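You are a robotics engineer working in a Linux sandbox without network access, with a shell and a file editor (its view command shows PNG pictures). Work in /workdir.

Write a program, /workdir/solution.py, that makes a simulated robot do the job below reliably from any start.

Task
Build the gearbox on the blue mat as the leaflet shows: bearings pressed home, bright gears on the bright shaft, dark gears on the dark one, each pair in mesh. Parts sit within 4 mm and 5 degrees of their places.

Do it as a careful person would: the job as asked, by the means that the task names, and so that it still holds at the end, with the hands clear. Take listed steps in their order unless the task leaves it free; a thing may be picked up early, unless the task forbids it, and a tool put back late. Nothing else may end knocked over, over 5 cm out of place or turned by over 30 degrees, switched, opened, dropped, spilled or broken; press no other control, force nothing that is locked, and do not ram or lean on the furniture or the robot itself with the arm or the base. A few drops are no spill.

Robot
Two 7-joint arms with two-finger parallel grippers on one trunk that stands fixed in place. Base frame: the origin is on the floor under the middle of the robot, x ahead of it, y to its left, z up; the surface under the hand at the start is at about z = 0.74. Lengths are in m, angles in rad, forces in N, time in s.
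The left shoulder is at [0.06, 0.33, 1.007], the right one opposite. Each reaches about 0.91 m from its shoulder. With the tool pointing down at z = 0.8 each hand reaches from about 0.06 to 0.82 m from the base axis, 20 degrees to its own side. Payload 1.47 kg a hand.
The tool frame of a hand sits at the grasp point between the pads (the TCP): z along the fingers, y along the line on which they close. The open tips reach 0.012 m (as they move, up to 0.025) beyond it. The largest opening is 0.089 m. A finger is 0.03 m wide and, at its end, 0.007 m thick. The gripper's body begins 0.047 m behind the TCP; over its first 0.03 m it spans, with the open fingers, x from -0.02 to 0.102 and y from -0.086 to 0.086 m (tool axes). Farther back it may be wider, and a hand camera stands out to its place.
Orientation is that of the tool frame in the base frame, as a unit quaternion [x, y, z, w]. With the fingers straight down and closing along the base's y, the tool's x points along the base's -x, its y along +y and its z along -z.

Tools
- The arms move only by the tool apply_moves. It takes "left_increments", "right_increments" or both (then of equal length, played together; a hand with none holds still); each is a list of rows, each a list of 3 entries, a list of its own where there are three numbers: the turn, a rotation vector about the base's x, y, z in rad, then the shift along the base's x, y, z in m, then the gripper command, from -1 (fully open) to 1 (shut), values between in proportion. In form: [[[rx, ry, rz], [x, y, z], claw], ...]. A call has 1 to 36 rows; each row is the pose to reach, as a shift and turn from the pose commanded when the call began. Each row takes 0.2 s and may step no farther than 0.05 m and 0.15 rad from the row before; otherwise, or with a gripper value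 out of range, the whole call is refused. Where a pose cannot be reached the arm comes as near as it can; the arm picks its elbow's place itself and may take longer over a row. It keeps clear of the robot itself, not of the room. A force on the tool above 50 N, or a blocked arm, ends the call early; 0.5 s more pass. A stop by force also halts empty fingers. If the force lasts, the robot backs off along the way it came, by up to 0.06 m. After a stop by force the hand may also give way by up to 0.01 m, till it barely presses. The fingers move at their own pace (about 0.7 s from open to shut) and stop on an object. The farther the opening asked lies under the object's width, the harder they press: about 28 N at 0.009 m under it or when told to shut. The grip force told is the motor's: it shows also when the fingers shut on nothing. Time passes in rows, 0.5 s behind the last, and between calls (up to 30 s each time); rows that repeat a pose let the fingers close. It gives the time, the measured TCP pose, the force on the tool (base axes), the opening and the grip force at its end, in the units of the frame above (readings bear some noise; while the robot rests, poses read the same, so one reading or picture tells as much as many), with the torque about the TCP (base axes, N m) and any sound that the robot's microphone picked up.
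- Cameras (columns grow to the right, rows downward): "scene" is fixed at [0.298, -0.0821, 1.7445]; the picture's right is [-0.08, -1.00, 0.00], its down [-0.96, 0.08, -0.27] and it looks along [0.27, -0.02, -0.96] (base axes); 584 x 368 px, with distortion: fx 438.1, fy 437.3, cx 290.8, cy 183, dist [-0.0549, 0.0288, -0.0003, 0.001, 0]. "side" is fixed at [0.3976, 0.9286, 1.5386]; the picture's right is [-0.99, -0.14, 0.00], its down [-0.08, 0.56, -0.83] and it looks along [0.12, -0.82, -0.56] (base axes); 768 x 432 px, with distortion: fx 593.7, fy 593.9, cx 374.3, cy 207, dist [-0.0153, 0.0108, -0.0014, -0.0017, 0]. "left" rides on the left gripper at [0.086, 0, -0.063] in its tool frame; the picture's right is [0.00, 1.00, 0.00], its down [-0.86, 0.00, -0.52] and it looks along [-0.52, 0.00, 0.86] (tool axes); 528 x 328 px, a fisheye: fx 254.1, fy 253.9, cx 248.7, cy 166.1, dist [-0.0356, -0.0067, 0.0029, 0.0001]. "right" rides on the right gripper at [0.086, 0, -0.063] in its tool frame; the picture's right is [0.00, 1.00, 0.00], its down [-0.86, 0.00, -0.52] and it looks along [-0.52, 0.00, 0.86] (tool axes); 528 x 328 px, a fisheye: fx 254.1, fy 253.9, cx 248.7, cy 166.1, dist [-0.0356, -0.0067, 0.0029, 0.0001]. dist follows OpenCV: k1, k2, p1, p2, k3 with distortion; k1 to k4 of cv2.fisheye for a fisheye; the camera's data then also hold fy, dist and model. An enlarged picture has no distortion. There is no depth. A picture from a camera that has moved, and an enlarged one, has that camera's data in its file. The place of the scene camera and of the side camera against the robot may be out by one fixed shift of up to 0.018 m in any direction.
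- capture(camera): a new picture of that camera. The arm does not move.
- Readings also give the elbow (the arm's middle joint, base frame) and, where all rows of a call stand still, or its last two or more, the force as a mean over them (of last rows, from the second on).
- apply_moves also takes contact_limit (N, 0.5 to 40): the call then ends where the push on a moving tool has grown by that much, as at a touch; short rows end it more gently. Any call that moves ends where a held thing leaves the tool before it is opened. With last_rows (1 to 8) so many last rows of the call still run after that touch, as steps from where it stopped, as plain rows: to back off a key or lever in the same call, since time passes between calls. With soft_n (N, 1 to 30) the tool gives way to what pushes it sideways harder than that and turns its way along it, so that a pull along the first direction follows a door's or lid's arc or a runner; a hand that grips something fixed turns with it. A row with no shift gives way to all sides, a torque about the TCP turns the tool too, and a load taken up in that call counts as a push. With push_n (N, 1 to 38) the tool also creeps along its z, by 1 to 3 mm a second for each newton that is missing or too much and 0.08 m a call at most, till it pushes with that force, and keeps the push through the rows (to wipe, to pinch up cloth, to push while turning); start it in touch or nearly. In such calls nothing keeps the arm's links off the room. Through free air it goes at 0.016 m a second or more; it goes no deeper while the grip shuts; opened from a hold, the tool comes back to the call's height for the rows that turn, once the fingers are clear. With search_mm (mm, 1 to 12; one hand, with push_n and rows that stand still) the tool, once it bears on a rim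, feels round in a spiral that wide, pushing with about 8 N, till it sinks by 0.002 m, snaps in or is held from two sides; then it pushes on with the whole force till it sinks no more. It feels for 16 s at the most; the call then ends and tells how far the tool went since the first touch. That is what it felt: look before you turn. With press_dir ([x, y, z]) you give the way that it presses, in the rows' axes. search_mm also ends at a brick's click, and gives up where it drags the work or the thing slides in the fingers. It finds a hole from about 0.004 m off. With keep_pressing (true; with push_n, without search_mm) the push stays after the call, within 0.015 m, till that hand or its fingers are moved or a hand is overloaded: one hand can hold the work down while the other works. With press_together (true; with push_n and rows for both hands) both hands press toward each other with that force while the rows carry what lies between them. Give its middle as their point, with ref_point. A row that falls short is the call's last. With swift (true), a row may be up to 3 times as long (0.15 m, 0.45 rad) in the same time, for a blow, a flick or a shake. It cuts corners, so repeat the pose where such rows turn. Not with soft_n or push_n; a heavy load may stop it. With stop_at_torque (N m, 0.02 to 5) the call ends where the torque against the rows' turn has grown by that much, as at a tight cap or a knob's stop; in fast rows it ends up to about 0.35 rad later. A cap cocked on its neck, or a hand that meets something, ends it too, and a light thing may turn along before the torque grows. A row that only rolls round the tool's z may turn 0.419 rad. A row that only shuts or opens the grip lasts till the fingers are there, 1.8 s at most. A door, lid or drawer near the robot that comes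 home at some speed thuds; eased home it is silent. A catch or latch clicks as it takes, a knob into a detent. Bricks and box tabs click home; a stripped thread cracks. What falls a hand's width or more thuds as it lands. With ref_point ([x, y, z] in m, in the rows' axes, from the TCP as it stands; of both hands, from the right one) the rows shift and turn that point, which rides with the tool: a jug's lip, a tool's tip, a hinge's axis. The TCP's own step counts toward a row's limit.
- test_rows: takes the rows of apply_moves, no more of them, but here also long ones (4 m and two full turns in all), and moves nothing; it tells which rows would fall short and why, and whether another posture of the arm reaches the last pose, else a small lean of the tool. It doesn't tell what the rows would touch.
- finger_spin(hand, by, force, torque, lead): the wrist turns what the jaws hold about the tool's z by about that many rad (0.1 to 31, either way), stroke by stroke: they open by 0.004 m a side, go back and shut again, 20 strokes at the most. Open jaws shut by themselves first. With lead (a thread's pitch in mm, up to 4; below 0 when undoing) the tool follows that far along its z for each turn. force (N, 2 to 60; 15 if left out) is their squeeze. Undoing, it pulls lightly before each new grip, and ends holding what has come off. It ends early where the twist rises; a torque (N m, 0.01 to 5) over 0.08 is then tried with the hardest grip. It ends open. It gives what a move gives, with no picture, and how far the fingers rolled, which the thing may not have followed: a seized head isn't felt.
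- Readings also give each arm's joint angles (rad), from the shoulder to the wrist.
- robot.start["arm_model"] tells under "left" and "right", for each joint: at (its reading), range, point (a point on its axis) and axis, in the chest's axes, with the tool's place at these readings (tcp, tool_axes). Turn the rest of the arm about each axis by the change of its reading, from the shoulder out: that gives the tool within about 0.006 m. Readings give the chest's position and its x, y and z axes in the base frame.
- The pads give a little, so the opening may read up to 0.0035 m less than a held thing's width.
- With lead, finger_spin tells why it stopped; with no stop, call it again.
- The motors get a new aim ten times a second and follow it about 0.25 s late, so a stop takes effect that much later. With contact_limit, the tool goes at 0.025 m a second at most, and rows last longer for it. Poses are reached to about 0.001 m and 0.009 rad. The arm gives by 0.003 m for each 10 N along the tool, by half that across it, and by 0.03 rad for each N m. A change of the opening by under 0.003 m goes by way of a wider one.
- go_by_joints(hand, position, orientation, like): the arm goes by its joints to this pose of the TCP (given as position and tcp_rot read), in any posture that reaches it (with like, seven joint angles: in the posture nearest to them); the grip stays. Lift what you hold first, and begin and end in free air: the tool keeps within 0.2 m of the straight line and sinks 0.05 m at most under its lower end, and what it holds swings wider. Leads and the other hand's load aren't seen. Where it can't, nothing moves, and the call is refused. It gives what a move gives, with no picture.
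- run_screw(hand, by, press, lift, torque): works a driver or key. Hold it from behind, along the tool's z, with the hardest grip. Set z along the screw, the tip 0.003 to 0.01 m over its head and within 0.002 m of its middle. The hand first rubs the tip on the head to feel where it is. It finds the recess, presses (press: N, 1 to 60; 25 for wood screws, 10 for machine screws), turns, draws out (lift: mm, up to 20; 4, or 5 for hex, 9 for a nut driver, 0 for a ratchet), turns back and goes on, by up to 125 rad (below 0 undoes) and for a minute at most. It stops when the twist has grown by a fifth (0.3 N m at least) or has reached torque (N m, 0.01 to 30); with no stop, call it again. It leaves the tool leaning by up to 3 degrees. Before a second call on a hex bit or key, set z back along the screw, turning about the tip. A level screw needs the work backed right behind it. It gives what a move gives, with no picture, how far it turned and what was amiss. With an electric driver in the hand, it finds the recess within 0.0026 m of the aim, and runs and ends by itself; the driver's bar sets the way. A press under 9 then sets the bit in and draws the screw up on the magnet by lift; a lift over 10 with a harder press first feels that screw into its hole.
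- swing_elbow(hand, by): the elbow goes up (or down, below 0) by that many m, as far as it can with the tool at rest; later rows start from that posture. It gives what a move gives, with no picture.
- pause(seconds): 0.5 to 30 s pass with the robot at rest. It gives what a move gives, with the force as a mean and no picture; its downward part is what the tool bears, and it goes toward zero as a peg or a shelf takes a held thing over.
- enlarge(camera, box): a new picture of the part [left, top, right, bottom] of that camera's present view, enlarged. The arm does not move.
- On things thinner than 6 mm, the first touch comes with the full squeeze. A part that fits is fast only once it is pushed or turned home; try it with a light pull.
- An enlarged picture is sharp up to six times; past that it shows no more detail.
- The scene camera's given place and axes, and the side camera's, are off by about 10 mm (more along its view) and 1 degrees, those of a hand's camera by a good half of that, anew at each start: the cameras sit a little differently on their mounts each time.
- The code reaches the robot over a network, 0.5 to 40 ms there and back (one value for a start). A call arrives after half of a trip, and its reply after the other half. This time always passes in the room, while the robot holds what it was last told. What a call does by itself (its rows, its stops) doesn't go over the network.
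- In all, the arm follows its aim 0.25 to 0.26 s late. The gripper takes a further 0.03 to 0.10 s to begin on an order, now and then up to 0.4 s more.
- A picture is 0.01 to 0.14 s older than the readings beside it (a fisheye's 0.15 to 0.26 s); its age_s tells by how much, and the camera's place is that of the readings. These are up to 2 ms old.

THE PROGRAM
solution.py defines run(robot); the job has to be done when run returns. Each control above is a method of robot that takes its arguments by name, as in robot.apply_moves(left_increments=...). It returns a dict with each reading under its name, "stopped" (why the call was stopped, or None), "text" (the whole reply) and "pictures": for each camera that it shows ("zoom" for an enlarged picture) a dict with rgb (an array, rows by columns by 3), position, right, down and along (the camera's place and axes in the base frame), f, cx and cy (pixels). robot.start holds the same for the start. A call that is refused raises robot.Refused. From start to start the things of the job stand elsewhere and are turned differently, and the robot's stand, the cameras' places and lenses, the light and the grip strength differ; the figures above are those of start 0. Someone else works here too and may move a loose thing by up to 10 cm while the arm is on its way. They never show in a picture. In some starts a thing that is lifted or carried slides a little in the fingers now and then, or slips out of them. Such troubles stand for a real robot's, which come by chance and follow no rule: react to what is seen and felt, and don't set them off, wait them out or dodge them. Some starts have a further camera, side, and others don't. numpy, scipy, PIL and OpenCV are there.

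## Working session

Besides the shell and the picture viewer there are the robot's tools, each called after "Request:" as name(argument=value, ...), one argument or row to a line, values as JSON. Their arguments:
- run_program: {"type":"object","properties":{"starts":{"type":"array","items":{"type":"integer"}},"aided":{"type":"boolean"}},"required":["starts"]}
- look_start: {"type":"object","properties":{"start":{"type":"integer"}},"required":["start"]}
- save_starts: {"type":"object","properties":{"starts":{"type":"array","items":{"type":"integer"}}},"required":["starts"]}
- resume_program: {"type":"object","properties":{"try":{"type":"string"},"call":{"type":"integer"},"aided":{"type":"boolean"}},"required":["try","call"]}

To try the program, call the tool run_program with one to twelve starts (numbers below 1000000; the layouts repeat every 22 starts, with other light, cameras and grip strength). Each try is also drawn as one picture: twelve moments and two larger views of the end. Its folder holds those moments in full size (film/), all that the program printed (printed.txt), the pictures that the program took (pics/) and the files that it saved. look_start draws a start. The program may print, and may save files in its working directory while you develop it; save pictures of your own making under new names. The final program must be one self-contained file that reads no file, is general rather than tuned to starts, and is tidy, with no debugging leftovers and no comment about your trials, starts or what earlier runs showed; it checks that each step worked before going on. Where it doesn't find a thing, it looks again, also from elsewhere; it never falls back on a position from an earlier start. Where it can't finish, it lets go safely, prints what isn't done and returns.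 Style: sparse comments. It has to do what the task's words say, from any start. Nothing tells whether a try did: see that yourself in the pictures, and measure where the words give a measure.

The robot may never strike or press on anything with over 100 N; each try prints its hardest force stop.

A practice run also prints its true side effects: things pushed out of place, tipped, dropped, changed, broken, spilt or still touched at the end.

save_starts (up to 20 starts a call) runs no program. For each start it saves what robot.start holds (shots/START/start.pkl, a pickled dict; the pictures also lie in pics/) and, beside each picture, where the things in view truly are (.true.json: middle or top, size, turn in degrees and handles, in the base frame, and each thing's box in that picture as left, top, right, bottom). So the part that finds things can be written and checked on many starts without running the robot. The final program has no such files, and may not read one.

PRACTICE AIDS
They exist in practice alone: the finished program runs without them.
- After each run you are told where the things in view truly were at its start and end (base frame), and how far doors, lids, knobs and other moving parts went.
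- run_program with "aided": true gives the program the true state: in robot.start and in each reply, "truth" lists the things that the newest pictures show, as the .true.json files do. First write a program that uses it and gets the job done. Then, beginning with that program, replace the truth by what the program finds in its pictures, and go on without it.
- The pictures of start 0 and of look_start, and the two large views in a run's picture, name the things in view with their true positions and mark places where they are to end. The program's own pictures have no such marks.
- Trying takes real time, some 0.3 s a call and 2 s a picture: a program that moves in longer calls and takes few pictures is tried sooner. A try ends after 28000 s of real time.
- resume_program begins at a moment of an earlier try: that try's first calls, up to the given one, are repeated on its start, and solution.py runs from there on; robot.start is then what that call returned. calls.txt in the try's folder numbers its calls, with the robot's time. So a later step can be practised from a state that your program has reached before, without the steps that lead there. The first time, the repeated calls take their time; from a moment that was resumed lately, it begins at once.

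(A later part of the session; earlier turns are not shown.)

```bash
cd /workdir && cat src/arm.py src/plan.py
```

```text
FULL_OPENING = 0.0888


def tip_length(opening):
    return np.interp(opening, [0, 0.015, 0.03, 0.045, 0.06, 0.075, 0.0888],
                     [0.0244, 0.0252, 0.0251, 0.0236, 0.0212, 0.0173, 0.0123])


@functools.lru_cache(maxsize=256)
def hand_balls(opening):
    """The hand as balls (x, y, z, radius) in the tool frame."""
    gap, tip = opening / 2 / MM, tip_length(opening) / MM
    knuckle = np.interp(2 * gap, [0, 22, 45, 89], [52, 62, 71, 86])
    balls = []
    for y in (gap + 0.5, gap + 7):
        balls += [(x, y, tip, 0) for x in np.linspace(-13, 13, 7)]
        balls += [(x, y, tip - up, 0) for x in (-15, 15) for up in (2, 8, 16, 28, 40)]
    balls += [(x, gap + 12, tip - up, 0) for x in (-10, -3.5, 3.5, 10) for up in (8, 22)]
    balls += [(x, gap + 8 + s * (knuckle - gap - 18), -18 - s * 34, 10) for x in (-4, 4) for s in (0, 0.35, 0.7, 1)]
    balls += [(x, y, -53, 6) for x in (-15, -5, 5, 15) for y in (5, 15, 25, 36, 47)]
    balls += [(0, y, z, r) for y in (10, 32) for z, r in ((-78, 27), (-105, 31), (-132, 36))]
    balls += [(x, -y, z, r) for x, y, z, r in balls]
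    balls += [(-38, 0, -92, 23), (-38, 0, -112, 23), (90, 0, -68, 20), (72, 0, -82, 11), (54, 0, -96, 11)]
    return np.array(balls) * MM


def placed(balls, positions, rotations):
    return positions[..., None, :] + balls[:, :3] @ np.swapaxes(rotations, -1, -2)


class Arm:
    """Moves one arm by dead reckoning from the commanded pose, and takes its pictures."""

    def __init__(self, robot, side, bench):
        start = robot.start
        self.robot, self.side, self.bench = robot, side, bench
        self.kinematics = Kinematics(start["arm_model"][side], np.array(start["chest position"]), np.array(start["chest axes"]))
        self.camera = Camera()
        self.lens = start["pictures"][side]
        self.reply, self.heard = start, []
        self.opening = FULL_OPENING
        self.held, self.width = None, 0.0
        self.other = None
        self.calibrated = self.parked = False
        self.bias, self.skew = np.zeros(3), np.eye(3)
        self.moved_at = 0.0
        self.adopt_reading()

    def read(self, name):
        return np.array(self.reply[f"{self.side}_{name}"])

    def pose(self):
        """The commanded pose, corrected by the last picture's own pose."""
        return self.position + self.bias, self.skew @ self.rotation

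    def load(self):
        return self.held.carried(*self.pose())

    def adopt_reading(self):
        self.position, self.rotation = self.read("position"), Rotation.from_quat(self.read("tcp_rot")).as_matrix()

    def act(self, control, **arguments):
        self.reply = control(**arguments)
        self.moved_at, self.parked = time.process_time(), False
        self.heard += [line for line in self.reply["text"].splitlines() if line.startswith("heard")]
        if self.reply["stopped"]:
            self.adopt_reading()
        return self.reply["stopped"]

    def send(self, poses, **options):
        claw = float(np.clip(1 - 2 * self.opening / FULL_OPENING, -1, 1))
        rows = [[list(map(float, turn)), list(map(float, shift)), claw] for turn, shift in poses]
        self.position, self.rotation = self.position + poses[-1][1], turn_of(poses[-1][0]) @ self.rotation
        return self.act(self.robot.apply_moves, **{f"{self.side}_increments": rows}, **options)

    def slide(self, *legs, **options):
        """Runs along legs, each a shift or a (shift, row length); gives why it was stopped, if so."""
        stops = [np.zeros(3)]
        for leg in legs:
            shift, step = leg if isinstance(leg, tuple) else (leg, 0.03)
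            stops += list(np.linspace(stops[-1], stops[-1] + shift, max(1, math.ceil(norm(shift) / step)) + 1)[1:])
        return self.send([(np.zeros(3), stop) for stop in stops[1:]], **options)

    def set_opening(self, opening):
        if abs(opening - self.opening) > 1e-4:
            self.opening = opening
            self.slide(np.zeros(3))

    def balls(self):
        hand = hand_balls(round(max(self.opening, float(self.read("grip_width"))), 3))
        return hand if self.held is None else np.concatenate([hand, self.held.balls()])

    def body(self, joints, hand):
        positions, rotations, links = self.kinematics.forward(joints)
        return np.concatenate([links, placed(hand, positions, rotations)], 1), np.concatenate([LINK_RADII, hand[:, 3]])

    def link_clearance(self, joints):
        return (self.bench.gap(self.kinematics.forward(joints)[2]) - LINK_RADII).min(1)

    def postures(self, position, rotation, near=None, pull=0.15):
        """Joint angles for a pose that keep the links clear, the plainest first, and their costs."""
        joints, swings = self.kinematics.postures(position, rotation)
        if not len(joints):
            return joints, swings
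        clearance = self.link_clearance(joints)
        cost = abs(swings) + 0.3 * abs(joints[:, 2]) + 25 * np.maximum(0.04 - clearance, 0) + np.maximum(abs(joints[:, 0]) - 1.7, 0)
        if near is not None:
            cost = cost + pull * abs(joints - near).sum(1)
        order = [index for index in np.argsort(cost) if clearance[index] > 0.012]
        return joints[order], cost[order]

    def stroke(self, position, rotation, rise):
        """A posture at a pose from which the tool can go straight up by rise, and its cost; or None."""
        low, costs = self.postures(position, rotation)
        high = self.postures(position + rise * UP, rotation)[0] if len(low) else ()
        for joints, cost in zip(low, costs):
            if len(high) and abs(high - joints).max(1).min() < 0.15 + 4 * rise:
                return joints, cost
        return None

    def path_is_clear(self, begin, end, hand, other):
        share = np.linspace(0, 1, 8 + int(abs(end - begin).max() * 10))[:, None]
        joints = begin + share * (end - begin)
        path = self.kinematics.forward(joints)[0]
        if norm(path - path[0] - share * (path[-1] - path[0])).max() > 0.16 or path[:, 2].min() < path[[0, -1], 2].min() - 0.03:
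            return False
        centres, radii = self.body(joints, hand)
        gaps = self.bench.gap(centres) - radii
        large = radii > 0.009
        apart = (norm(centres[:, large, None] - other[0]) - other[1]).min(2) - radii[large]
        return all((gap.min(0) > np.minimum(margin, np.minimum(gap[0], gap[-1]) - 0.003)).all()
                   for gap, margin in ((gaps, 0.012), (apart, 0.05))) and apart[-1].min() > 0.02 and gaps[-1].min() > 0

    def route(self, position, rotation, like=None):
        """Postures to pass through on the way to a pose, or None."""
        here, hand = self.read("joint angles"), self.balls()
        centres, radii = self.other.body(self.other.read("joint angles")[None], self.other.balls())
        other = centres[0, radii > 0.009], radii[radii > 0.009]
        goals = (self.postures(position, rotation, here) if like is None else self.postures(position, rotation, like, 3))[0][:3]
        for goal in goals[:2]:
            if self.path_is_clear(here, goal, hand, other):
                return [goal]
        shoulder = self.kinematics.points[0]
        detours = (0, 0.06), (0.05, 0.08), (0.03, 0.15), (0.15, 0.1), (0.25, 0.15)
        for shares, (pull, rise), goal in itertools.product(([0.5], [0], [1], [0, 1], [0, 0.5, 1]), detours, goals[:2]):
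            route = [here]
            for share in shares:
                joints = here + share * (goal - here)
                via, turned = (value[0] for value in self.kinematics.forward(joints[None])[:2])
                inward = at_height(shoulder, via[2]) - via + [0, 0.3 if self.side == "right" else 0, 0]
                route += list(self.postures(via + pull * unit(inward) + rise * UP, turned, joints, 1)[0][:1])
            route.append(goal)
            if len(route) > 2 and all(self.path_is_clear(a, b, hand, other) for a, b in zip(route, route[1:])):
                return route[1:]
        return None

    def go(self, joints, pose=None, halvings=3):
        position, rotation = pose or (value[0] for value in self.kinematics.forward(joints[None])[:2])
        try:
            stopped = self.act(self.robot.go_by_joints, hand=self.side, position=position.tolist(),
                               orientation=Rotation.from_matrix(rotation).as_quat().tolist(), like=joints.tolist())
        except self.robot.Refused as refusal:
            trace("refused", halvings, self.read("joint angles"), joints, refusal)
            if not halvings:
                raise Trouble(f"the {self.side} arm found no way") from refusal
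            self.go((self.read("joint angles") + joints) / 2, None, halvings - 1)
            self.go(joints, (position, rotation), halvings - 1)
            return
        if stopped:
            raise Trouble(f"the {self.side} arm was stopped on its way: {stopped}")
        self.position, self.rotation = position, rotation

    def follow(self, route, position, rotation):
        for joints in route[:-1]:
            self.go(joints)
        self.go(route[-1], (position, rotation))

    def travel(self, position, rotation, like=None):
        route = self.route(position, rotation, like)
        if route is None:
            raise Trouble(f"no clear way for the {self.side} arm")
        self.follow(route, position, rotation)

    def picture(self, target=None, radius=None):
        """The whole view, or the part of it within radius of target, enlarged."""
        time.sleep(max(0.0, 0.3 - (time.process_time() - self.moved_at)))
        self.moved_at = -math.inf
        if target is None:
            data = self.robot.capture(camera=self.side)["pictures"][self.side]
        else:
            right, down, along = CAMERA_AXES @ self.rotation.T
            lens = Picture(dict(self.lens, position=self.position + self.rotation @ CAMERA_PLACE, right=right, down=down, along=along), self.camera)
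            half = np.clip(lens.focus[0] * math.atan(radius / norm(target - lens.eye)), 24, lens.size.min() / 2)
            middle = np.clip(lens.project(target), half, lens.size - half)
            data = self.robot.enlarge(camera=self.side, box=np.round([*(middle - half), *(middle + half)]).tolist())["pictures"]["zoom"]
        picture = Picture(data, self.camera, float(self.read("grip_width")))
        position, rotation = picture.tool()
        self.bias, self.skew = position - self.position, rotation @ self.rotation.T
        return picture

    def view(self, target, radius, distance, unlike=(), without=None, pitches=(0.0, -0.25, 0.25, 0.5)):
        """Takes the camera to a clear sight of target, away from the eyes in unlike; None if it can't."""
        hand, yaws = self.balls(), around(16) + 0.2
        rotations = np.concatenate([hand_rotation(yaws, pitch) for pitch in pitches])
        rays = rotations @ [-0.276, 0, 0.961]
        eyes = target - distance * rays
        positions = eyes - rotations @ CAMERA_PLACE
        costs = 3 * (1 + rays[:, 2]) + norm(positions - self.position) + 0.1 * norm(rotations[..., 0] - self.rotation[:, 0])
        costs += sum(1.5 * np.exp(-(norm(unit(target - other) - rays) / 0.4) ** 2) for other in unlike)
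        costs += 3 * self.bench.hidden(target + 0.007 * heading(around(4))[:, None], eyes, without).mean(0)
        clear = (self.bench.gap(placed(hand, positions, rotations)) - hand[:, 3]).min(1) > 0.02
        options = []
        for index in np.argsort(costs):
            if clear[index] and len(options) < 8:
                options += [(costs[index] + 0.5 * cost, index) for cost in self.postures(positions[index], rotations[index])[1][:1]]
        for _, index in sorted(options)[:4]:
            route = self.route(positions[index], rotations[index])
            if route:
                self.follow(route, positions[index], rotations[index])
                return self.picture(target, radius)
        return None
YAWS = around(48)
RELEASE = 0.0045


@dataclass
class Stroke:
    """A pose that the tool goes straight down to."""
    cost: float
    position: np.ndarray
    rotation: np.ndarray
    joints: np.ndarray
    rise: float
    opening: float
    drop: float = 0.0


@dataclass
class Plan:
    cost: float
    arm: Arm
    width: float
    pick: Stroke
    place: Stroke
    target: Part


def clearances(bench, positions, rotations, hand, heights, without=None):
    """For each pose and each height over it: the least gap between the hand and anything else."""
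    centres = placed(hand, positions, rotations)[:, None] + heights[:, None, None] * UP
    return (bench.gap(centres, without) - hand[:, 3] - 0.002 * (hand[:, 3] > 0)).min(-1)


def tightness(gaps):
    return 2.5 * np.clip(1 - gaps / 0.005, 0, 1) ** 2


def best_stroke(arm, costs, positions, rotations, rise, limit):
    """The cheapest of these poses that the arm can work at: its cost, index and posture."""
    best = limit, None, None
    for index in np.argsort(costs):
        if costs[index] >= best[0]:
            break
        stroke = arm.stroke(positions[index], rotations[index], rise)
        if stroke and costs[index] + 0.6 * stroke[1] < best[0]:
            best = costs[index] + 0.6 * stroke[1], index, stroke[0]
    return best


def grips(part):
    """Ways to take a part: cost, width, opening, pitch, yaws, and a point of the pads with the place it goes to."""
    kind, ways = part.kind, []
    for (rank, (radius, bite)), (fine, margin) in itertools.product(enumerate(kind.holds), enumerate((0.01, 0.0055, 0.0035))):
        width = 2 * radius * MM
        base, tip = 0.3 * rank + 0.5 * fine ** 2, tip_length(width)
        if part.upright or not kind.slender:
            for pitch, shift in itertools.product((0, 0.12, 0.25, 0.4, 0.55, 0.7), (0, 4, -4, 8, -8)):
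                if bite - (14 - shift) * math.sin(pitch) > 1.3:
                    ways += [(base + 1.6 * pitch + 0.006 * shift ** 2, width, width + margin, sign * pitch, YAWS,
                              np.array([sign * shift * MM, 0, tip]), part.at(bite)) for sign in ((1, -1) if pitch else (1,))]
        else:
            yaw, floor = math.atan2(part.axis[1], part.axis[0]), part.at(kind.height / 2)[2] - kind.radius * MM
            for pitch, along in itertools.product((-1.05, -0.9, -0.75, -0.6, 0.45, 0.6), (0, 6, 11)):
                if bite + along < kind.height - 2:
                    ways.append((base + abs(abs(pitch) - 0.85) + 0.03 * abs(along - 6), width, width + margin + 0.004, pitch,
                                 np.array([yaw + math.pi * (pitch > 0)]), np.array([math.copysign(0.014, pitch), 0, tip]),
                                 at_height(part.at(bite + along), floor + 0.002)))
    return sorted(ways, key=lambda way: way[0])


def plan_place(arm, held, width, target, most_drop, limit=9.0, near=None):
    """How to lower a held part to target; it may have to be let go up to most_drop above."""
    bench = arm.bench
    rotations = hand_rotation(YAWS, math.atan2(-held.axis[0], -held.axis[2]))
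    positions = target.foot - rotations @ held.foot
    hand = np.concatenate([hand_balls(width + RELEASE), hand_balls(width)[:42]])
    heights = np.array([0, 1.5, 3, 4.5, 6, 7.5, 9, 11, 14, 20, 30, 45, 65, 90]) * MM
    gaps = np.minimum.accumulate(clearances(bench, positions, rotations, hand, heights)[:, ::-1], 1)[:, ::-1]
    options = np.where(gaps[:, :7] > 0.0006, heights[:7] * 120 + 0.5 * tightness(gaps[:, 3:10]), np.inf)
    options[:, heights[:7] > most_drop] = np.inf
    drops, costs = heights[options.argmin(1)], options.min(1)
    if near is not None:
        costs += 0.08 * norm(rotations[..., 0] - near[:, 0])
    rise = max(bench.skyline(target.foot) + 0.018 - target.foot[2], 0.045)
    cost, index, joints = best_stroke(arm, costs, positions, rotations, rise, limit)
    if index is None:
        return None
    return Stroke(cost, positions[index], rotations[index], joints, rise, width + RELEASE, drops[index])


def plan_move(arm, part, target, most_drop, most_lean, limit=9.0):
    """The best way for an arm to take a part and bring it to target, or None."""
    bench, best, places = arm.bench, None, {}
    for base, width, opening, pitch, yaws, point, goal in grips(part):
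        if base >= limit:
            break
        rotations = hand_rotation(yaws, pitch)
        positions = goal - rotations @ point
        held = part.relative(positions[0], rotations[0])
        rise = max(0.045, part.at(part.kind.height)[2] + 0.018 - goal[2])
        within = arm.kinematics.in_reach(positions, rotations)
        key = (width, *held.foot.round(4), *held.axis.round(3))
        if math.acos(min(-held.axis[2], 1)) > most_lean or not within.any() or places.get(key, True) is None:
            continue
        positions, rotations = positions[within], rotations[within]
        hand = np.concatenate([hand_balls(opening), hand_balls(width)[:42]])
        gaps = clearances(bench, positions, rotations, hand, np.array([0, 0.005, 0.018, 0.032, rise]), part)
        costs = np.where(gaps.min(1) > 0.0007, base + tightness(gaps[:, 1:].min(1)), np.inf)
        if costs.min() >= limit:
            continue
        eyes = positions + rise * UP + rotations @ CAMERA_PLACE
        costs += 0.8 * bench.hidden(part.ring(*part.kind.marks[0], 6)[0][:, None], eyes, part).mean(0)
        costs += 0.05 * norm(rotations[..., 0] - arm.rotation[:, 0])
        cost, index, joints = best_stroke(arm, costs, positions, rotations, rise, limit)
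        if index is None:
            continue
        if key not in places:
            places[key] = plan_place(arm, held, width, target, most_drop, limit - base, rotations[index])
        place = places[key]
        if place and cost + place.cost < limit:
            best = Plan(cost + place.cost, arm, width, Stroke(cost, positions[index], rotations[index], joints, rise, opening), place, target)
            limit = best.cost - 0.25
    return best
```

```bash
cd /workdir && cat src/job.py
```

```text
@dataclass(frozen=True)
class Step:
    """One part's place in mm: its foot when home, where it enters, and how far it may sink by itself."""
    kind: Kind
    place: tuple
    foot: float
    mouth: float
    drop: float


def gear_pair(level):
    return [Step(BRIGHT_GEARS[level], BRIGHT_SEAT, 45 + 12 * level, 124, 9), Step(DARK_GEARS[level], DARK_SEAT, 45 + 12 * level, 114, 9)]


STEPS = [Step(BEARING, BRIGHT_SEAT, 32, 38, 7.5), Step(BEARING, DARK_SEAT, 32, 38, 7.5),
         Step(BRIGHT_SHAFT, BRIGHT_SEAT, 22, 42, 3), Step(DARK_SHAFT, DARK_SEAT, 22, 42, 3), Step(SPINDLE, SPINDLE_HOLE, 22, 38, 6),
         *gear_pair(0), Step(PINION, SPINDLE_HOLE, 45, 84, 9), *gear_pair(1), *gear_pair(2), *gear_pair(3),
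         Step(COLLAR, BRIGHT_SEAT, 93, 124, 6), Step(COLLAR, DARK_SEAT, 93, 114, 6), Step(DRUM, DRUM_HOLE, 22, 38, 6),
         *(Step(DOWEL, hole, 45, RIM, 3) for hole in DOWEL_HOLES)]
PARKS = {"left": (np.array([0.3, 0.45, 1.05]), hand_rotation(1.0)), "right": (np.array([0.36, -0.27, 1.03]), hand_rotation(3.5))}
OVERVIEWS = ((0.5, -0.25, 6.0), (0.5, 0.05, 0.2), (0.4, -0.1, 0.3), (0.55, -0.1, 3.0), (0.5, -0.2, 1.6))


class Job:
    def __init__(self, robot):
        self.bench = Bench()
        self.right, self.left = Arm(robot, "right", self.bench), Arm(robot, "left", self.bench)
        self.right.other, self.left.other = self.left, self.right
        self.todo = list(STEPS)
        self.recent = []

    # ---- getting to know the bench

    def park(self, arm):
        if not arm.parked:
            arm.travel(*PARKS[arm.side])
            arm.parked = True

    def use(self, arm):
        self.park(arm.other)
        if not arm.calibrated:
            self.calibrate(arm)
        return arm

    def calibrate(self, arm):
        bench, pictures = self.bench, []
        arm.set_opening(0.0)
        for _ in range(7):
            picture = arm.view(bench.case.spot((15, -2), RIM + 3), 0.13, 0.28, [each.eye for each in pictures])
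            pictures += [picture] if picture else []
            if len(pictures) >= (4 if arm is self.right else 3):
                case, fits = calibrate(pictures, bench.case)
                trace("calibrated", arm.side, case.pose * 1e3, fits, arm.camera.mount * 1e3)
                pictures = [each for each, count in zip(pictures, fits) if count >= 6]
                if len(pictures) == len(fits):
                    arm.calibrated = True
                    if arm is self.right:
                        bench.set_case(case)
                        self.recent = pictures
                    return
        raise Trouble(f"the {arm.side} camera could not be matched to the case")

    def find_bench(self):
        bench, arm, pictures, best = self.bench, self.right, [], (0, None)
        self.park(self.left)
        arm.set_opening(0.0)
        for x, y, yaw in OVERVIEWS:
            arm.travel(np.array([x, y, 1.12]), hand_rotation(yaw, 0.1))
            pictures.append(arm.picture())
            if best[0] < 0.35:
                best = max(best, locate(pictures[-1:], rim_outline(), np.array([0.62, -0.1, TABLE]), 0.4, 0.002, around(90)), key=lambda fit: fit[0])
            if len(pictures) > 1 and best[0] > 0.35:
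                break
        if best[0] < 0.25:
            raise Trouble("the case was not found")
        bench.set_case(best[1])
        self.calibrate(arm)
        bench.mat = settle(pictures, mat_outline(), bench.mat, (6, 4, 2))
        bench.leaflet = settle(pictures, leaflet_outline(), bench.leaflet, (8, 5, 3, 2))
        score, rack = locate(pictures, rack_outline(), bench.mat.pose, 0.4, 0.002, around(90))
        bench.rack = settle(pictures, rack_outline(), rack, (2, 1.5))
        picture = arm.view(bench.rack.spot((0, 0), 28), 0.14, 0.36)
        if picture:
            bench.rack = settle([picture], rack_outline(), bench.rack, (6, 3, 2))
            self.recent.append(picture)
        trace("bench", best[0], score, (bench.mat.pose - bench.case.pose) * 1e3, (bench.leaflet.pose - bench.case.pose) * 1e3, bench.rack.pose * 1e3)

    def wanted(self):
        return [step.kind for step in self.todo]

    def missing(self, kinds):
        found = [part.kind for part in self.bench.loose if part.sure]
        return [kind for kind in dict.fromkeys(kinds) if found.count(kind) < kinds.count(kind)]

    def observe(self, picture):
        recheck(self.bench, picture)
        discover(self.bench, picture, standing_guesses(self.bench, picture, list(dict.fromkeys(self.wanted()))))
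        trace("loose", self.bench)

    def look(self, target, radius, distance, unlike=(), without=None, arms=None):
        for arm in arms or (self.right, self.left):
            for farther in (0, 0.07):
                if arm.kinematics.in_reach(target + (distance - 0.1) * UP, hand_rotation(around(16), 0.5)).any():
                    picture = self.use(arm).view(target, radius, distance + farther, unlike, without)
                    if picture:
                        self.observe(picture)
                        return picture
        return None

    def look_at(self, part, arms=None):
        unlike = [] if part.sure else [eye for _, eye in part.sights]
        target = part.at(part.kind.height * (0.6 if part.kind.height > 40 else 1) + 1)
        return self.look(target, 0.095, 0.23 + 0.0004 * part.kind.height, unlike, part, arms)

    def search(self, kinds, focus=None, most_views=30):
        """Looks over the table, first round focus, till all of these kinds are found."""
        bench, pictures, doubted = self.bench, [], []
        cells = square_grid(bench.mat.spot((-100, 0)), 0.42, 0.02)
        support = bench.support(cells)
        cells = cells + (np.nan_to_num(support)[..., None] + 14) * MM * UP
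        ahead = -MAT_HALF[0] - bench.mat.local(cells)[0]
        interest = np.isfinite(support) * np.clip(1.2 - ahead / 180, 0, 1) * (abs(bench.mat.local(cells)[1]) < MAT_HALF[1] + 30)
        if focus is not None:
            interest *= 0.1 + np.exp(-(norm((cells - focus)[..., :2]) / 0.13) ** 2)
        unseen = np.ones(interest.shape)

        def note(picture):
            pictures.append(picture)
            sight = picture.eye - cells
            shown = (interest > 0) & (norm(sight) < 0.5) & (unit(sight)[..., 2] > 0.65) & picture.past_fingers(cells)
            shown &= picture.shows(picture.project(cells), 30) & picture.shows(picture.project(cells + 0.05 * UP), 10)
            shown[shown] = ~bench.hidden(cells[shown], picture.eye)
            unseen[shown] *= 0.15

        for picture in self.recent:
            note(picture)
        self.recent, searched = [], 0
        for view in range(most_views):
            lacking = self.missing(kinds)
            if not lacking:
                return True
            open_share = (interest * unseen).sum() / interest.sum()
            if open_share < 0.2 or focus is not None:
                for picture in pictures[searched:]:
                    discover(bench, picture, lying_guesses(bench, picture, [kind for kind in lacking if kind.slender]))
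                searched = len(pictures)
            doubts = [part for part in bench.loose if part.kind in lacking and not part.sure and doubted.count(part) < 2]
            trace("search", view, open_share, [kind.name for kind in lacking], len(doubts))
            if doubts and (open_share < 0.2 or focus is not None or len(doubts) >= len(lacking)):
                doubted.append(max(doubts, key=lambda part: part.score))
                picture = self.look_at(doubted[-1])
            else:
                wide = open_share > 0.08 and focus is None
                gain = cv2.GaussianBlur(interest * unseen ** 2, (0, 0), 3.5 if wide else 2) * np.isfinite(support)
                target = cells[np.unravel_index((gain / (1 + norm(cells - self.right.position))).argmax(), gain.shape)]
                unseen *= 1 - 0.6 * np.exp(-(norm(cells - target) / 0.07) ** 2)
                unlike = [each.eye for each in pictures if norm(each.middle() - target) < 0.1]
                picture = self.look(target, 0.2 if wide else 0.14, 0.37 if wide else 0.3, unlike)
            if picture:
                note(picture)
        return not self.missing(kinds)

    # ---- handling a part

    def home(self, step):
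        return Part(step.kind, self.bench.case.spot(step.place, step.foot), UP)

    def plan(self, part, step):
        """Straight to its place if that can be done well, else to a spot from which it can."""
        lean = 0.9 if part.kind.height > 40 else 0.3
        best = plan_move(self.right, part, self.home(step), step.drop * MM, lean, 6.0)
        spot = self.bench.free_spot(part.kind)
        for arm, penalty in ((self.right, 2.0), (self.left, 3.0)):
            if norm(spot.foot - part.foot) > 0.02 and (best is None or best.cost > penalty):
                relay = plan_move(arm, part, spot, 0.0015, 1.2, best.cost - penalty if best else 9.0)
                best = replace(relay, cost=relay.cost + penalty) if relay else best
        return best

    def choose(self, step):
        """A part for the step, just looked at, and how to move it."""
        bench, focus = self.bench, None
        for _ in range(6):
            if not self.search([step.kind], focus):
                raise Trouble("it was not found")
            parts = [part for part in bench.loose if part.kind == step.kind and part.sure]
            part = min(parts, key=lambda each: norm(each.foot - self.home(step).foot) - each.score / 2 + self.failures.count(each))
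            sights, focus = len(part.sights), part.foot
            picture = self.look_at(part, None if self.right.kinematics.in_reach(part.foot, hand_rotation(YAWS, 0.4)).any() else [self.left])
            self.recent = [picture] if picture else []
            if part in bench.loose:
                plan = self.plan(part, step)
                trace("plan", part, plan, len(part.sights) - sights)
                if plan:
                    return part, plan
                self.failures.append(part)
                raise Trouble("there is no room to take hold of it")
        raise Trouble("it did not stay where it was seen")

    def pick(self, part, plan):
        arm, stroke, bench = self.use(plan.arm), plan.pick, self.bench
        planned = part.centre
        arm.set_opening(stroke.opening)
        arm.travel(stroke.position + stroke.rise * UP, stroke.rotation, stroke.joints)
        picture = arm.picture(part.centre, 0.03 + 0.0005 * part.kind.height)
        found = sighted(bench, part, picture, part)
        trace("hover", found, found and (found.centre - planned) * 1e3)
        if found and found.score < 0.2:
            bench.loose.remove(part)
            raise Trouble("it has been moved")
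        if found:
            part.foot, part.axis = found.foot, found.axis
        shift = stroke.position + part.centre - planned - arm.pose()[0]
        free = max(-shift[2] - 0.03, 0) if part.kind.height < 40 else 0
        if arm.slide(at_height(shift, -free), (shift[2] + free) * UP, contact_limit=6):
            trace("blocked", arm.pose()[0] - stroke.position)
            if arm.pose()[0][2] - stroke.position[2] > 0.002:
                arm.slide(0.04 * UP)
                raise Trouble("the fingers met something on the way down")
        held = part.relative(*arm.pose())
        arm.set_opening(max(plan.width - 0.01, 0))
        width = float(arm.read("grip_width"))
        trace("gripped", width * 1e3, plan.width * 1e3, held.foot * 1e3, arm.read("ft_force"))
        if not -0.0035 < width - plan.width < 0.002:
            arm.set_opening(stroke.opening)
            arm.slide(stroke.rise * UP)
            raise Trouble("the fingers did not close on it")
        bench.loose.remove(part)
        arm.held, arm.width = Part(part.kind, held.foot * [1, 0, 1], unit(held.axis * [1, 0, 1])), plan.width
        self.load_picture(arm)
        self.lift(arm, stroke.rise)

    def load_picture(self, arm):
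        kind = arm.held.kind
        return arm.picture(arm.load().at(kind.height * 0.65), 0.008 + max(0.0004 * kind.height, 0.001 * kind.radius))

    def lift(self, arm, least):
        hand = arm.balls()
        for rise in (0.14, 0.1, 0.07, least):
            gaps = clearances(self.bench, arm.position[None], arm.rotation[None], hand, np.linspace(least, rise, 4))
            if rise <= least or (gaps.min() > min(0.01, gaps[0, 0] - 0.001) and arm.stroke(arm.position, arm.rotation, rise)):
                break
        if arm.slide((0.006 * UP, 0.003), (max(rise, least) - 0.006) * UP):
            raise Trouble(f"the lift was stopped: {arm.reply['stopped']}")

    def check_load(self, arm):
        """Measures how the part sits in the fingers."""
        picture = self.load_picture(arm)
        load, (_, rotation) = arm.load(), arm.pose()
        x, y, z = rotation.T
        freedoms = np.array([[*(0.002 * x), 0, 0, 0], [*(0.002 * z), 0, 0, 0], [*(0.001 * y), 0, 0, 0], [0, 0, 0, *(0.03 * y)]])
        found = sighted(self.bench, load, picture, span=0.006, freedoms=freedoms)
        trace("load", found, found and (found.relative(*arm.pose()).foot - arm.held.foot) * 1e3, found and (found.axis - load.axis) @ rotation * 57.3)
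        if float(arm.read("grip_width")) < arm.width - 0.005:
            raise Trouble("it slipped out of the fingers")

    def case_offset(self, arm, picture):
        """How far the case lies from where it is thought to be, as seen in this one picture."""
        points, tangents = self.bench.case.lay(*joined(rim_holes()))
        rays = points[:, None] + unit(picture.eye - points)[:, None] * RAY_STOPS[:, None]
        shown = picture.shows(picture.project(points), 8) & picture.past_fingers(points) & (arm.load().gap(rays).min(1) > 0.001)
        shown &= ~self.bench.hidden(points, picture.eye)
        if shown.sum() < 40:
            return np.zeros(3)
        offset = fit_edges([picture], lambda shift, _: (points[shown] + shift, tangents[shown]), np.zeros(3), np.full(3, 0.001), (6, 3, 2))
        support = picture.edge_support(points[shown] + offset, tangents[shown], 0.0005).mean()
        trace("case offset", offset * 1e3, offset @ arm.rotation * 1e3, shown.sum(), support)
        return offset if support > 0.5 and norm(offset) < 0.003 else np.zeros(3)

    def lower(self, arm, goal, mouth, gentle):
        """Lowers the held part's foot to goal, slowly where it enters; gives how far it stopped short."""
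        shift = goal - arm.load().foot
        before = min(arm.load().foot[2] - mouth - 0.002, -shift[2])
        slow = min(0.005, -shift[2] - max(before, 0))
        legs = [at_height(shift, -max(before, 0) / 2), -max(before, 0) / 2 * UP, (-slow * UP, 0.001), (shift[2] + max(before, 0) + slow) * UP]
        stopped = arm.slide(*legs, contact_limit=gentle)
        short = arm.load().foot[2] - goal[2]
        trace("lowered", bool(stopped), short * 1e3, arm.read("ft_force") @ arm.rotation)
        if float(arm.read("grip_width")) < arm.width - 0.005:
            raise Trouble("it slipped out of the fingers")
        return short

    def insert(self, arm, stroke, step):
        target = self.home(step)
        mouth = self.bench.case.spot(step.place, step.mouth)[2]
        arm.slide((mouth + 0.012 - arm.load().foot[2]) * UP)
        self.check_load(arm)
        picture = arm.picture(at_height(target.foot, max(mouth, target.foot[2] + 0.02)), 0.085)
        offset = self.case_offset(arm, picture)
        goal, mouth = target.foot + offset + (stroke.drop or -0.0007) * UP, mouth + offset[2]
        short = self.lower(arm, goal, mouth, 3 if step.kind is DOWEL else 5)
        for _ in range(4):
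            foot = arm.load().foot
            if short < 0.0025 or (step.kind is BEARING and foot[2] < mouth + 0.003):
                return
            if foot[2] > mouth - 0.0025:
                arm.send([(np.zeros(3), np.zeros(3))] * 2, push_n=10, search_mm=3, press_dir=[0, 0, -1])
                arm.adopt_reading()
                trace("searched", (arm.load().foot - foot) * 1e3)
                goal = at_height(arm.load().foot, goal[2])
            elif step.kind.teeth and short < 0.011:
                swing = 0.5 * math.pi / step.kind.teeth
                turns = [angle * swing * UP for angle in (0.5, 1, 0.5, 0, -0.5, -1, -0.5, 0)]
                arm.send([(turn, -0.0004 * index * UP) for index, turn in enumerate(turns, 1)], ref_point=(foot - arm.pose()[0]).tolist())
                trace("twisted", arm.read("ft_force"))
            if arm.load().foot[2] > goal[2]:
                short = self.lower(arm, goal, 1.0, 10)
            else:
                short = 0
        raise Trouble("it would not go in")

    def release(self, arm, stroke):
        arm.set_opening(stroke.opening)
        arm.held = None
        arm.slide((0.004 * UP, 0.002), (stroke.position[2] + stroke.rise - 0.004 - arm.position[2]) * UP)

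    def carry(self, arm, stroke):
        arm.travel(stroke.position + stroke.rise * UP, stroke.rotation, stroke.joints)

    def stand_down(self, arm, stroke, spot):
        self.carry(arm, stroke)
        self.check_load(arm)
        self.lower(arm, spot.foot - 0.001 * UP, spot.foot[2] + 0.002, 4)
        stood = replace(arm.load(), sights=((0.5, spot.foot + UP),) * 2)
        self.bench.loose.append(replace(stood, foot=at_height(stood.foot, spot.foot[2]), axis=UP))
        self.release(arm, stroke)

    def press(self, place, top):
        """Presses on a bearing or its shaft with the shut finger tips; gives how far above top they stop."""
        arm, point = self.use(self.right), self.bench.case.spot(place, top)
        arm.set_opening(0.0)
        tip = Part(DOWEL, np.array([0, 0, tip_length(0) + 0.002]), -UP)
        stroke = plan_place(arm, tip, 0.0, Part(DOWEL, point, UP), 0, near=arm.rotation)
        if stroke is None:
            raise Trouble("there is no room to press")
        shift = stroke.position + stroke.rise * UP - arm.position
        if norm(shift) > 0.05 or norm(stroke.rotation[:, 0] - arm.rotation[:, 0]) + norm(stroke.rotation[:, 2] - arm.rotation[:, 2]) > 0.01:
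            self.carry(arm, stroke)
        shift = point + tip_length(0) * UP - arm.pose()[0]
        arm.slide(at_height(shift, 0), (shift[2] + 0.012) * UP)
        arm.slide((-0.02 * UP, 0.002), contact_limit=16)
        high = arm.pose()[0][2] - tip_length(0) - point[2]
        trace("pressed", high * 1e3, arm.heard)
        arm.slide((stroke.rise - high) * UP)
        return high

    def seated(self, arm, step):
        """How far above its place the part is seen; None if it is not seen there."""
        target = self.home(step)
        picture = arm.picture(target.at(step.kind.height), 0.05)
        up = np.array([[0, 0, 0.004, 0, 0, 0], [0, 0, 0, 0, 0, 0.001]])
        fits = [sighted(self.bench, target.moved(high * UP), picture, span=0, freedoms=up) for high in np.arange(0, 0.013, 0.002)]
        best = max((fit for fit in fits if fit), key=lambda fit: fit.score, default=None)
        trace("seated", best, best and (best.foot[2] - target.foot[2]) * 1e3)
        return best.foot[2] - target.foot[2] if best and best.score > 0.25 else None

    def attempt(self, step):
        """Moves the step's part once: to its place (True), or to where it can be taken better."""
        part, plan = self.choose(step)
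        arm = plan.arm
        self.pick(part, plan)
        if norm(plan.target.foot - self.home(step).foot) > 1e-6:
            self.stand_down(arm, plan.place, plan.target)
            return False
        self.carry(arm, plan.place)
        self.insert(arm, plan.place, step)
        self.release(arm, plan.place)
        self.seated(arm, step)
        if step.kind is BEARING:
            self.press(step.place, 42)
        self.bench.fitted.append(self.home(step))
        return True

    def recover(self):
        for arm in (self.right, self.left):
            if arm.held is not None and float(arm.read("grip_width")) < arm.width - 0.005:
                arm.held = None
            if arm.held is not None:
                self.lift(arm, 0.045)
                spot = self.bench.free_spot(arm.held.kind)
                stroke = plan_place(arm, arm.held, arm.width, spot, 0.003)
                if stroke is None:
                    raise Trouble("there is nowhere to put it down")
                self.stand_down(arm, stroke, spot)

    def build(self):
        self.failures = []
        self.find_bench()
        for picture in self.recent:
            self.observe(picture)
        self.search(self.wanted())
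        self.bench.surveyed = True
        while self.todo:
            step = self.todo[0]
            for attempt in range(8):
                trace("STEP", step.kind.name, attempt)
                try:
                    if self.attempt(step):
                        break
                except Trouble as trouble:
                    print(f"{step.kind.name}: {trouble}")
                    self.recover()
            else:
                raise Trouble(f"the {step.kind.name} could not be fitted")
            self.todo.pop(0)


def run(robot):
    job = Job(robot)
    try:
        job.build()
        job.park(job.right)
        print("The gearbox is built.")
    except (Trouble, robot.Refused) as trouble:
        print(f"Stopped: {trouble}. Not fitted: {', '.join(step.kind.name for step in job.todo)}.")
```

```bash
cd /workdir && cat hooks.py off.py tmp/drop.py tmp/v.py tmp/t.py tmp/tr.py tmp/pl.py; ls runs; nproc; free -g
```

```text
import builtins, pickle, traceback
_log=open('log.txt','w'); _t0=time.time(); _S={'t':0,'n':0,'pics':0}
np.set_printoptions(precision=2,suppress=True,linewidth=250)
def _short(g): return g.kind.name.replace('bright','b').replace('dark','d').replace(' gear','').replace(' ','')+('' if g.upright else '~')
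def _fmt(a):
    if isinstance(a,Part): return f"{_short(a)}@{(a.foot*1e3).round(1)}"+(f" s{a.score:.2f}x{len(a.sights)}" if a.sights else '')
    if isinstance(a,Bench): return ' '.join(f"{_short(g)}({g.centre[0]*1e3:.0f},{g.centre[1]*1e3:.0f}){g.score:.2f}{'' if g.sure else '?'}" for g in a.loose)
    if isinstance(a,Stroke): return f"[c{a.cost:.1f} yaw{math.atan2(-a.rotation[1,0],-a.rotation[0,0])%6.283:.2f} p{math.asin(-a.rotation[2,0]):.2f} o{a.opening*1e3:.0f} d{a.drop*1e3:.1f}]"
    if isinstance(a,Plan): return f"{a.arm.side} c{a.cost:.1f} {_fmt(a.pick)} {_fmt(a.place)} to {(a.target.foot*1e3).round()}"
    if isinstance(a,(float,np.floating)): return f"{a:.2f}"
    return str(a).replace('\n',' | ')
def trace(*a): builtins.print(f"{_S['t']:.0f}s #{_S['n']} p{_S['pics']}",*map(_fmt,a),file=_log,flush=True)
def print(*a): trace('PRINT',*a); builtins.print(*a)
class _Robot:
    def __init__(s,r): s._r=r; s.start=r.start; s.Refused=r.Refused
    def __getattr__(s,name):
        f=getattr(s._r,name)
        def g(**k):
            r=f(**k); _S['n']+=1; _S['t']=r.get('time',_S['t'])
            if name in('capture','enlarge'): _S['pics']+=1
            _S['truth']=r.get('truth')
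            h=[l for l in r.get('text','').splitlines() if l.startswith('heard')]
            if h or (r.get('stopped') and 'contact_limit' not in k): trace('  >',name,(r.get('stopped') or '')[:110],h)
            return r
        return g
_pic=Arm.picture
def _picture(s,*a,**k):
    p=_pic(s,*a,**k); b=s.bench
    pickle.dump(dict(jpg=cv2.imencode('.png',p.rgb)[1],position=p.place,right=p.axes[0],down=p.axes[1],along=p.axes[2],f=p.focus[0],fy=p.focus[1],cx=p.centre[0]+.5,cy=p.centre[1]+.5,model='fisheye' if p.fisheye is not None else None,dist=p.fisheye,
      opening=p.opening,arm=s.side,mount=s.camera.mount,grey=s.camera.grey,frames=[f and f.pose for f in(b.case,b.mat,b.leaflet,b.rack)],loose=[(g.kind.name,g.foot,g.axis,g.sights) for g in b.loose],fitted=[(g.kind.name,g.foot,g.axis,()) for g in b.fitted],held=s.held and (s.held.kind.name,s.held.foot,s.held.axis,()),n=_S['n'],truth=_S.get('truth')),_pk); _pk.flush()
    T=_S.get('truth'); T=T.get('things',T) if isinstance(T,dict) else T
    if T and s.held:
        try:
            c=s.load().centre; t=min(T,key=lambda t:norm(t['centre']-c)); trace('  truth',t['name'],(t['centre']-c)@s.rotation*1e3,'tilt',t.get('tilt'))
        except Exception as e: trace('truth?',repr(e),str(T)[:300])
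    return p
Arm.picture=_picture; _pk=open('pics.pkl','wb')
_run=run
def run(robot):
    try: _run(_Robot(robot))
    except Exception: trace('EXC',traceback.format_exc()); builtins.print(traceback.format_exc()[-600:])
    trace('END real',time.time()-_t0,'cpu',time.process_time())
import pickle,sys,glob,json
from PIL import Image
ns=globals()
for f in ('head','util','kin','picture','case','parts','bench','sight','arm','plan','job'):
    try: exec(compile(open(f'/workdir/src/{f}.py').read(),f'src/{f}.py','exec'),ns)
    except FileNotFoundError: pass
np.set_printoptions(precision=2,suppress=True,linewidth=200,legacy='1.25')
from dev import grid
def load(n,run='016'):
    L=pickle.load(open(f'/workdir/runs/{run}_start{n}/log.pkl','rb')); M={'right':Camera(),'left':Camera()}; out={}
    for e in L: out.setdefault((e['arm'],e['tag']),[]).append(Picture(e,M[e['arm']]))
    return out,M
def cal(n):
    P,M=load(n); c=pickle.load(open(f'/workdir/tmp/cal{n}.pkl','rb')); M['right'].mount=c[0]; M['left'].mount=c[1]; case=Frame(c[2]-[0,0,.054,0])
    fl=case.lay(*circle(np.array([35,-48,FLOOR]),12))[0]
    for a in M: M[a].grey=np.median(np.concatenate([e.sample(e.smooth,e.project(fl)) for e in P[a,'case']]),0)
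    return P,case
def bench_for(n,B=None):
    P,c=cal(n); B=B or Bench(); B.set_case(c); B.rack=Frame(pickle.load(open(f'/workdir/tmp/rack{n}.pkl','rb'))); B.loose=[]; B.fitted=[]; return P,B
def rgbplan(p,middle,span,step):
    px=p.project(square_grid(np.array(middle),span,step)); return (np.clip(p.sample(p.smooth,px)**2,0,255)*p.shows(px)[...,None]).astype(np.uint8)
def draw(p,pts,im=None,col=(255,0,255)):
    im=p.rgb.copy() if im is None else im
    for q in p.project(pts):
        if p.shows(q,1): im[int(round(q[1])),int(round(q[0]))]=col
    return im
def truth(n):
    T={}
    for f in glob.glob(f'/workdir/shots/{n%22}/pics/*.true.json'):
        for t in json.load(open(f))['things']: T[t['name'],tuple(np.round(t['centre'],2))]=t
    return list(T.values())
STARTS=(0,1,9,14,15,29)
def short(g): return g.kind.name.replace('bright','b').replace('dark','d').replace(' gear','').replace(' ','')+('' if g.upright else '~')
def crop(B,p,part,txt,half=None,n=180,known=None):
    q=p.project(part.centre); s=(half or max(part.kind.height*0.6,part.kind.radius*1.5))*MM*p.focus[0]/norm(p.eye-part.centre); h=n//2; k=h/s
    im=cv2.warpAffine(p.rgb,np.array([[k,0,h-k*q[0]],[0,k,h-k*q[1]]]),(n,n),flags=cv2.INTER_CUBIC)
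    sh=seen_outline(B,part,p,known); pts=part.outline(p.eye)[0]
    for u in (p.project(pts if sh is None else pts[sh])-q)*k+h:
        if (0<u).all() and (u<n-1).all(): im[int(round(u[1])),int(round(u[0]))]=(255,0,255)
    cv2.putText(im,txt,(2,12),0,0.4,(255,255,0)); return im
KIND={k.name:k for k in KIT}
def runpics(name):
    out=[]; f=open(f'/workdir/runs/{name}/pics.pkl','rb')
    while True:
        try: out.append(pickle.load(f))
        except Exception: return out
_B=None
def state(e):
    """bench, picture, held for a pics.pkl entry"""
    global _B
    _B=_B or Bench(); B=_B
    B.case,B.mat,B.leaflet,B.rack=[None if f is None else Frame(f) for f in e['frames']]
    mk=lambda t: Part(KIND[t[0]],t[1],t[2],t[3])
    B.loose=[mk(t) for t in e['loose']]; B.fitted=[mk(t) for t in e['fitted']]; B.surveyed=True
    c=Camera(); c.mount,c.grey=e['mount'],e['grey']
    p=Picture(dict(e,rgb=cv2.imdecode(e['jpg'],1)),c,e['opening'])
    return B,p,(mk(e['held']) if e['held'] else None)

def run(robot):
    job=Job(_Robot(robot)); job.failures=[]
    try:
        job.find_bench()
        for picture in job.recent: job.observe(picture)
        job.search(job.wanted(),None,12); job.bench.surveyed=True
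        job.bench.loose=[g for g in job.bench.loose if g.sure and g.upright]
        order=[2,3,4,16,17,18,0,1,14,15,5,8]; used=[]
        for k in order:
            st=STEPS[k]; trace('STEP',st.kind.name)
            try:
                parts=[g for g in job.bench.loose if g.kind==st.kind and g.sure]
                if not parts: continue
                part=parts[0]; plan=job.plan(part,st)
                if plan is None or plan.arm is job.left: continue
                arm=plan.arm
                try: job.pick(part,plan)
                except Trouble as t:
                    trace('TROUBLE',t)
                    if arm.held is None: continue
                spot=at_height(arm.load().foot,TABLE+0.012); arm.set_opening(plan.pick.opening); arm.held=None; arm.slide(np.zeros(3),np.zeros(3),np.zeros(3),np.zeros(3))
                arm.slide(0.03*UP); arm.set_opening(0.0); eyes=[]; n0=_S['pics']
                for _ in range(2):
                    p=arm.view(spot,0.14,0.3,eyes)
                    if p: eyes.append(p.eye)
                T=_S['truth'] or []; T=T.get('things',T) if isinstance(T,dict) else T
                word=st.kind.name.replace(' gear','-').split()[-1] if 'shaft' not in st.kind.name else st.kind.name
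                T=[t for t in T if word in t['name'] and (not st.kind.teeth or 'bright' in t['name'])]
                t=min(T,key=lambda t:norm(t['centre']-spot)) if T else None
                if t and norm(t['centre']-spot)<0.25:
                    for _ in range(2):
                        p=arm.view(np.array(t['centre']),0.095,0.25,eyes)
                        if p: eyes.append(p.eye)
                trace('DROP',st.kind.name,n0+1,_S['pics'],spot*1e3,t and (t['name'],t['centre'],t['tilt'],t['yaw']))
            except (Trouble,robot.Refused) as t: trace('TROUBLE',t)
    except Exception: trace('EXC',traceback.format_exc())
import sys; sys.path.insert(0,'/workdir')
from off import *
E=runpics(sys.argv[1]); ims=[]
for i in map(int,sys.argv[2:]):
    B,p,h=state(E[i-1]); im=p.rgb.copy()
    if h: im=draw(p,h.carried(*p.tool()).outline(p.eye)[0],im)
    for g in B.loose: im=draw(p,g.outline(p.eye)[0],im,(0,255,255))
    im=cv2.resize(im,None,fx=560/im.shape[1],fy=560/im.shape[1],interpolation=cv2.INTER_AREA); cv2.putText(im,f'p{i}',(4,16),0,0.6,(255,255,0)); ims.append(im)
grid(ims,3)
exec(open('/workdir/off.py').read())
B=Bench(); kinds=list(dict.fromkeys(KIT))
for n in [int(a) for a in sys.argv[1:]] or STARTS:
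    P,B=bench_for(n,B); T=truth(n); ps=P['right','case']+P['right','tile']; t=time.time()
    for p in ps: recheck(B,p); discover(B,p,standing_guesses(B,p,kinds))
    t1=time.time()
    if n==9:
        for p in ps: discover(B,p,lying_guesses(B,p,[DRUM]))
    def err(g):
        d=min(T,key=lambda x:norm(np.array(x['centre'])-g.centre)); e=norm((np.array(d['centre'])-g.centre)[:2])*1e3
        return '' if e<1.8 and d['name'].split()[-1]==g.kind.name.split()[-1] else f'({e:.0f})'
    left=list(KIT); [left.remove(g.kind) for g in B.loose if g.kind in left]
    print(n,len(B.loose),round(t1-t),round(time.time()-t1),' '.join(f"{short(g)}:{g.score:.2f}x{len(g.sights)}{'' if g.sure else '?'}{err(g)}" for g in sorted(B.loose,key=lambda g:-g.score)),'missing',[k.name for k in left])
    pickle.dump([(g.kind.name,g.foot,g.axis,g.score) for g in B.loose],open(f'/workdir/tmp/loose{n}.pkl','wb'))
import sys; sys.path.insert(0,'/workdir')
from off import *
E=runpics(sys.argv[1]); last={}
for i,e in enumerate(E,1):
    T=e.get('truth') or []; T=T.get('things',T) if isinstance(T,dict) else T
    for t in T:
        if sys.argv[2] in t['name'] and last.get(t['name'])!=(t['centre'],t['tilt']): print('p',i,'call',e['n'],t['name'],t['centre'],t['tilt'],t['yaw']); last[t['name']]=(t['centre'],t['tilt'])
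        elif sys.argv[2] in t['name']: print(' seen',i,end='')
exec(open('/workdir/off.py').read())
def trace(*a): pass
from mock import Mock
B=None
def sf(a): return f"[c{a.cost:.1f} y{math.atan2(-a.rotation[1,0],-a.rotation[0,0])%6.283:.1f} p{math.asin(-a.rotation[2,0]):.2f} d{a.drop*1e3:.1f}]"
for n in [int(a) for a in sys.argv[1:]]:
    J=Job(Mock(n%22,ns)); P,B=bench_for(n,J.bench); B.surveyed=True
    B.loose=[Part(KIND[a],f,x,((s,UP),)*2) for a,f,x,s in pickle.load(open(f'/workdir/tmp/loose{n}.pkl','rb')) if s>0.42]
    for st in STEPS:
        ps=[p for p in B.loose if p.kind==st.kind]
        if ps:
            t=time.time(); pl=J.plan(ps[0],st); B.loose.remove(ps[0])
            print(short(ps[0]),(ps[0].foot[:2]*1e3).round(),pl and (pl.arm.side[0],'relay' if norm(pl.target.foot-J.home(st).foot)>1e-6 else '',sf(pl.pick),sf(pl.place)),round(time.time()-t,1))
        B.fitted.append(J.home(st))
001_start0
003_start0
005_start0
006_start0
007_start0
008_start0
009_start0
010_start0
011_start0
012_start0
013_start0
014_start0
015_start0
015_start1
015_start15
015_start9
016_start0
016_start1
016_start14
016_start15
016_start29
016_start9
017_start0
017_start29
018_start0
018_start15
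018_start2
018_start3
018_start5
2
               total        used        free      shared  buff/cache   available
Mem:               3           0           3           0           0           3
Swap:              0           0           0
```

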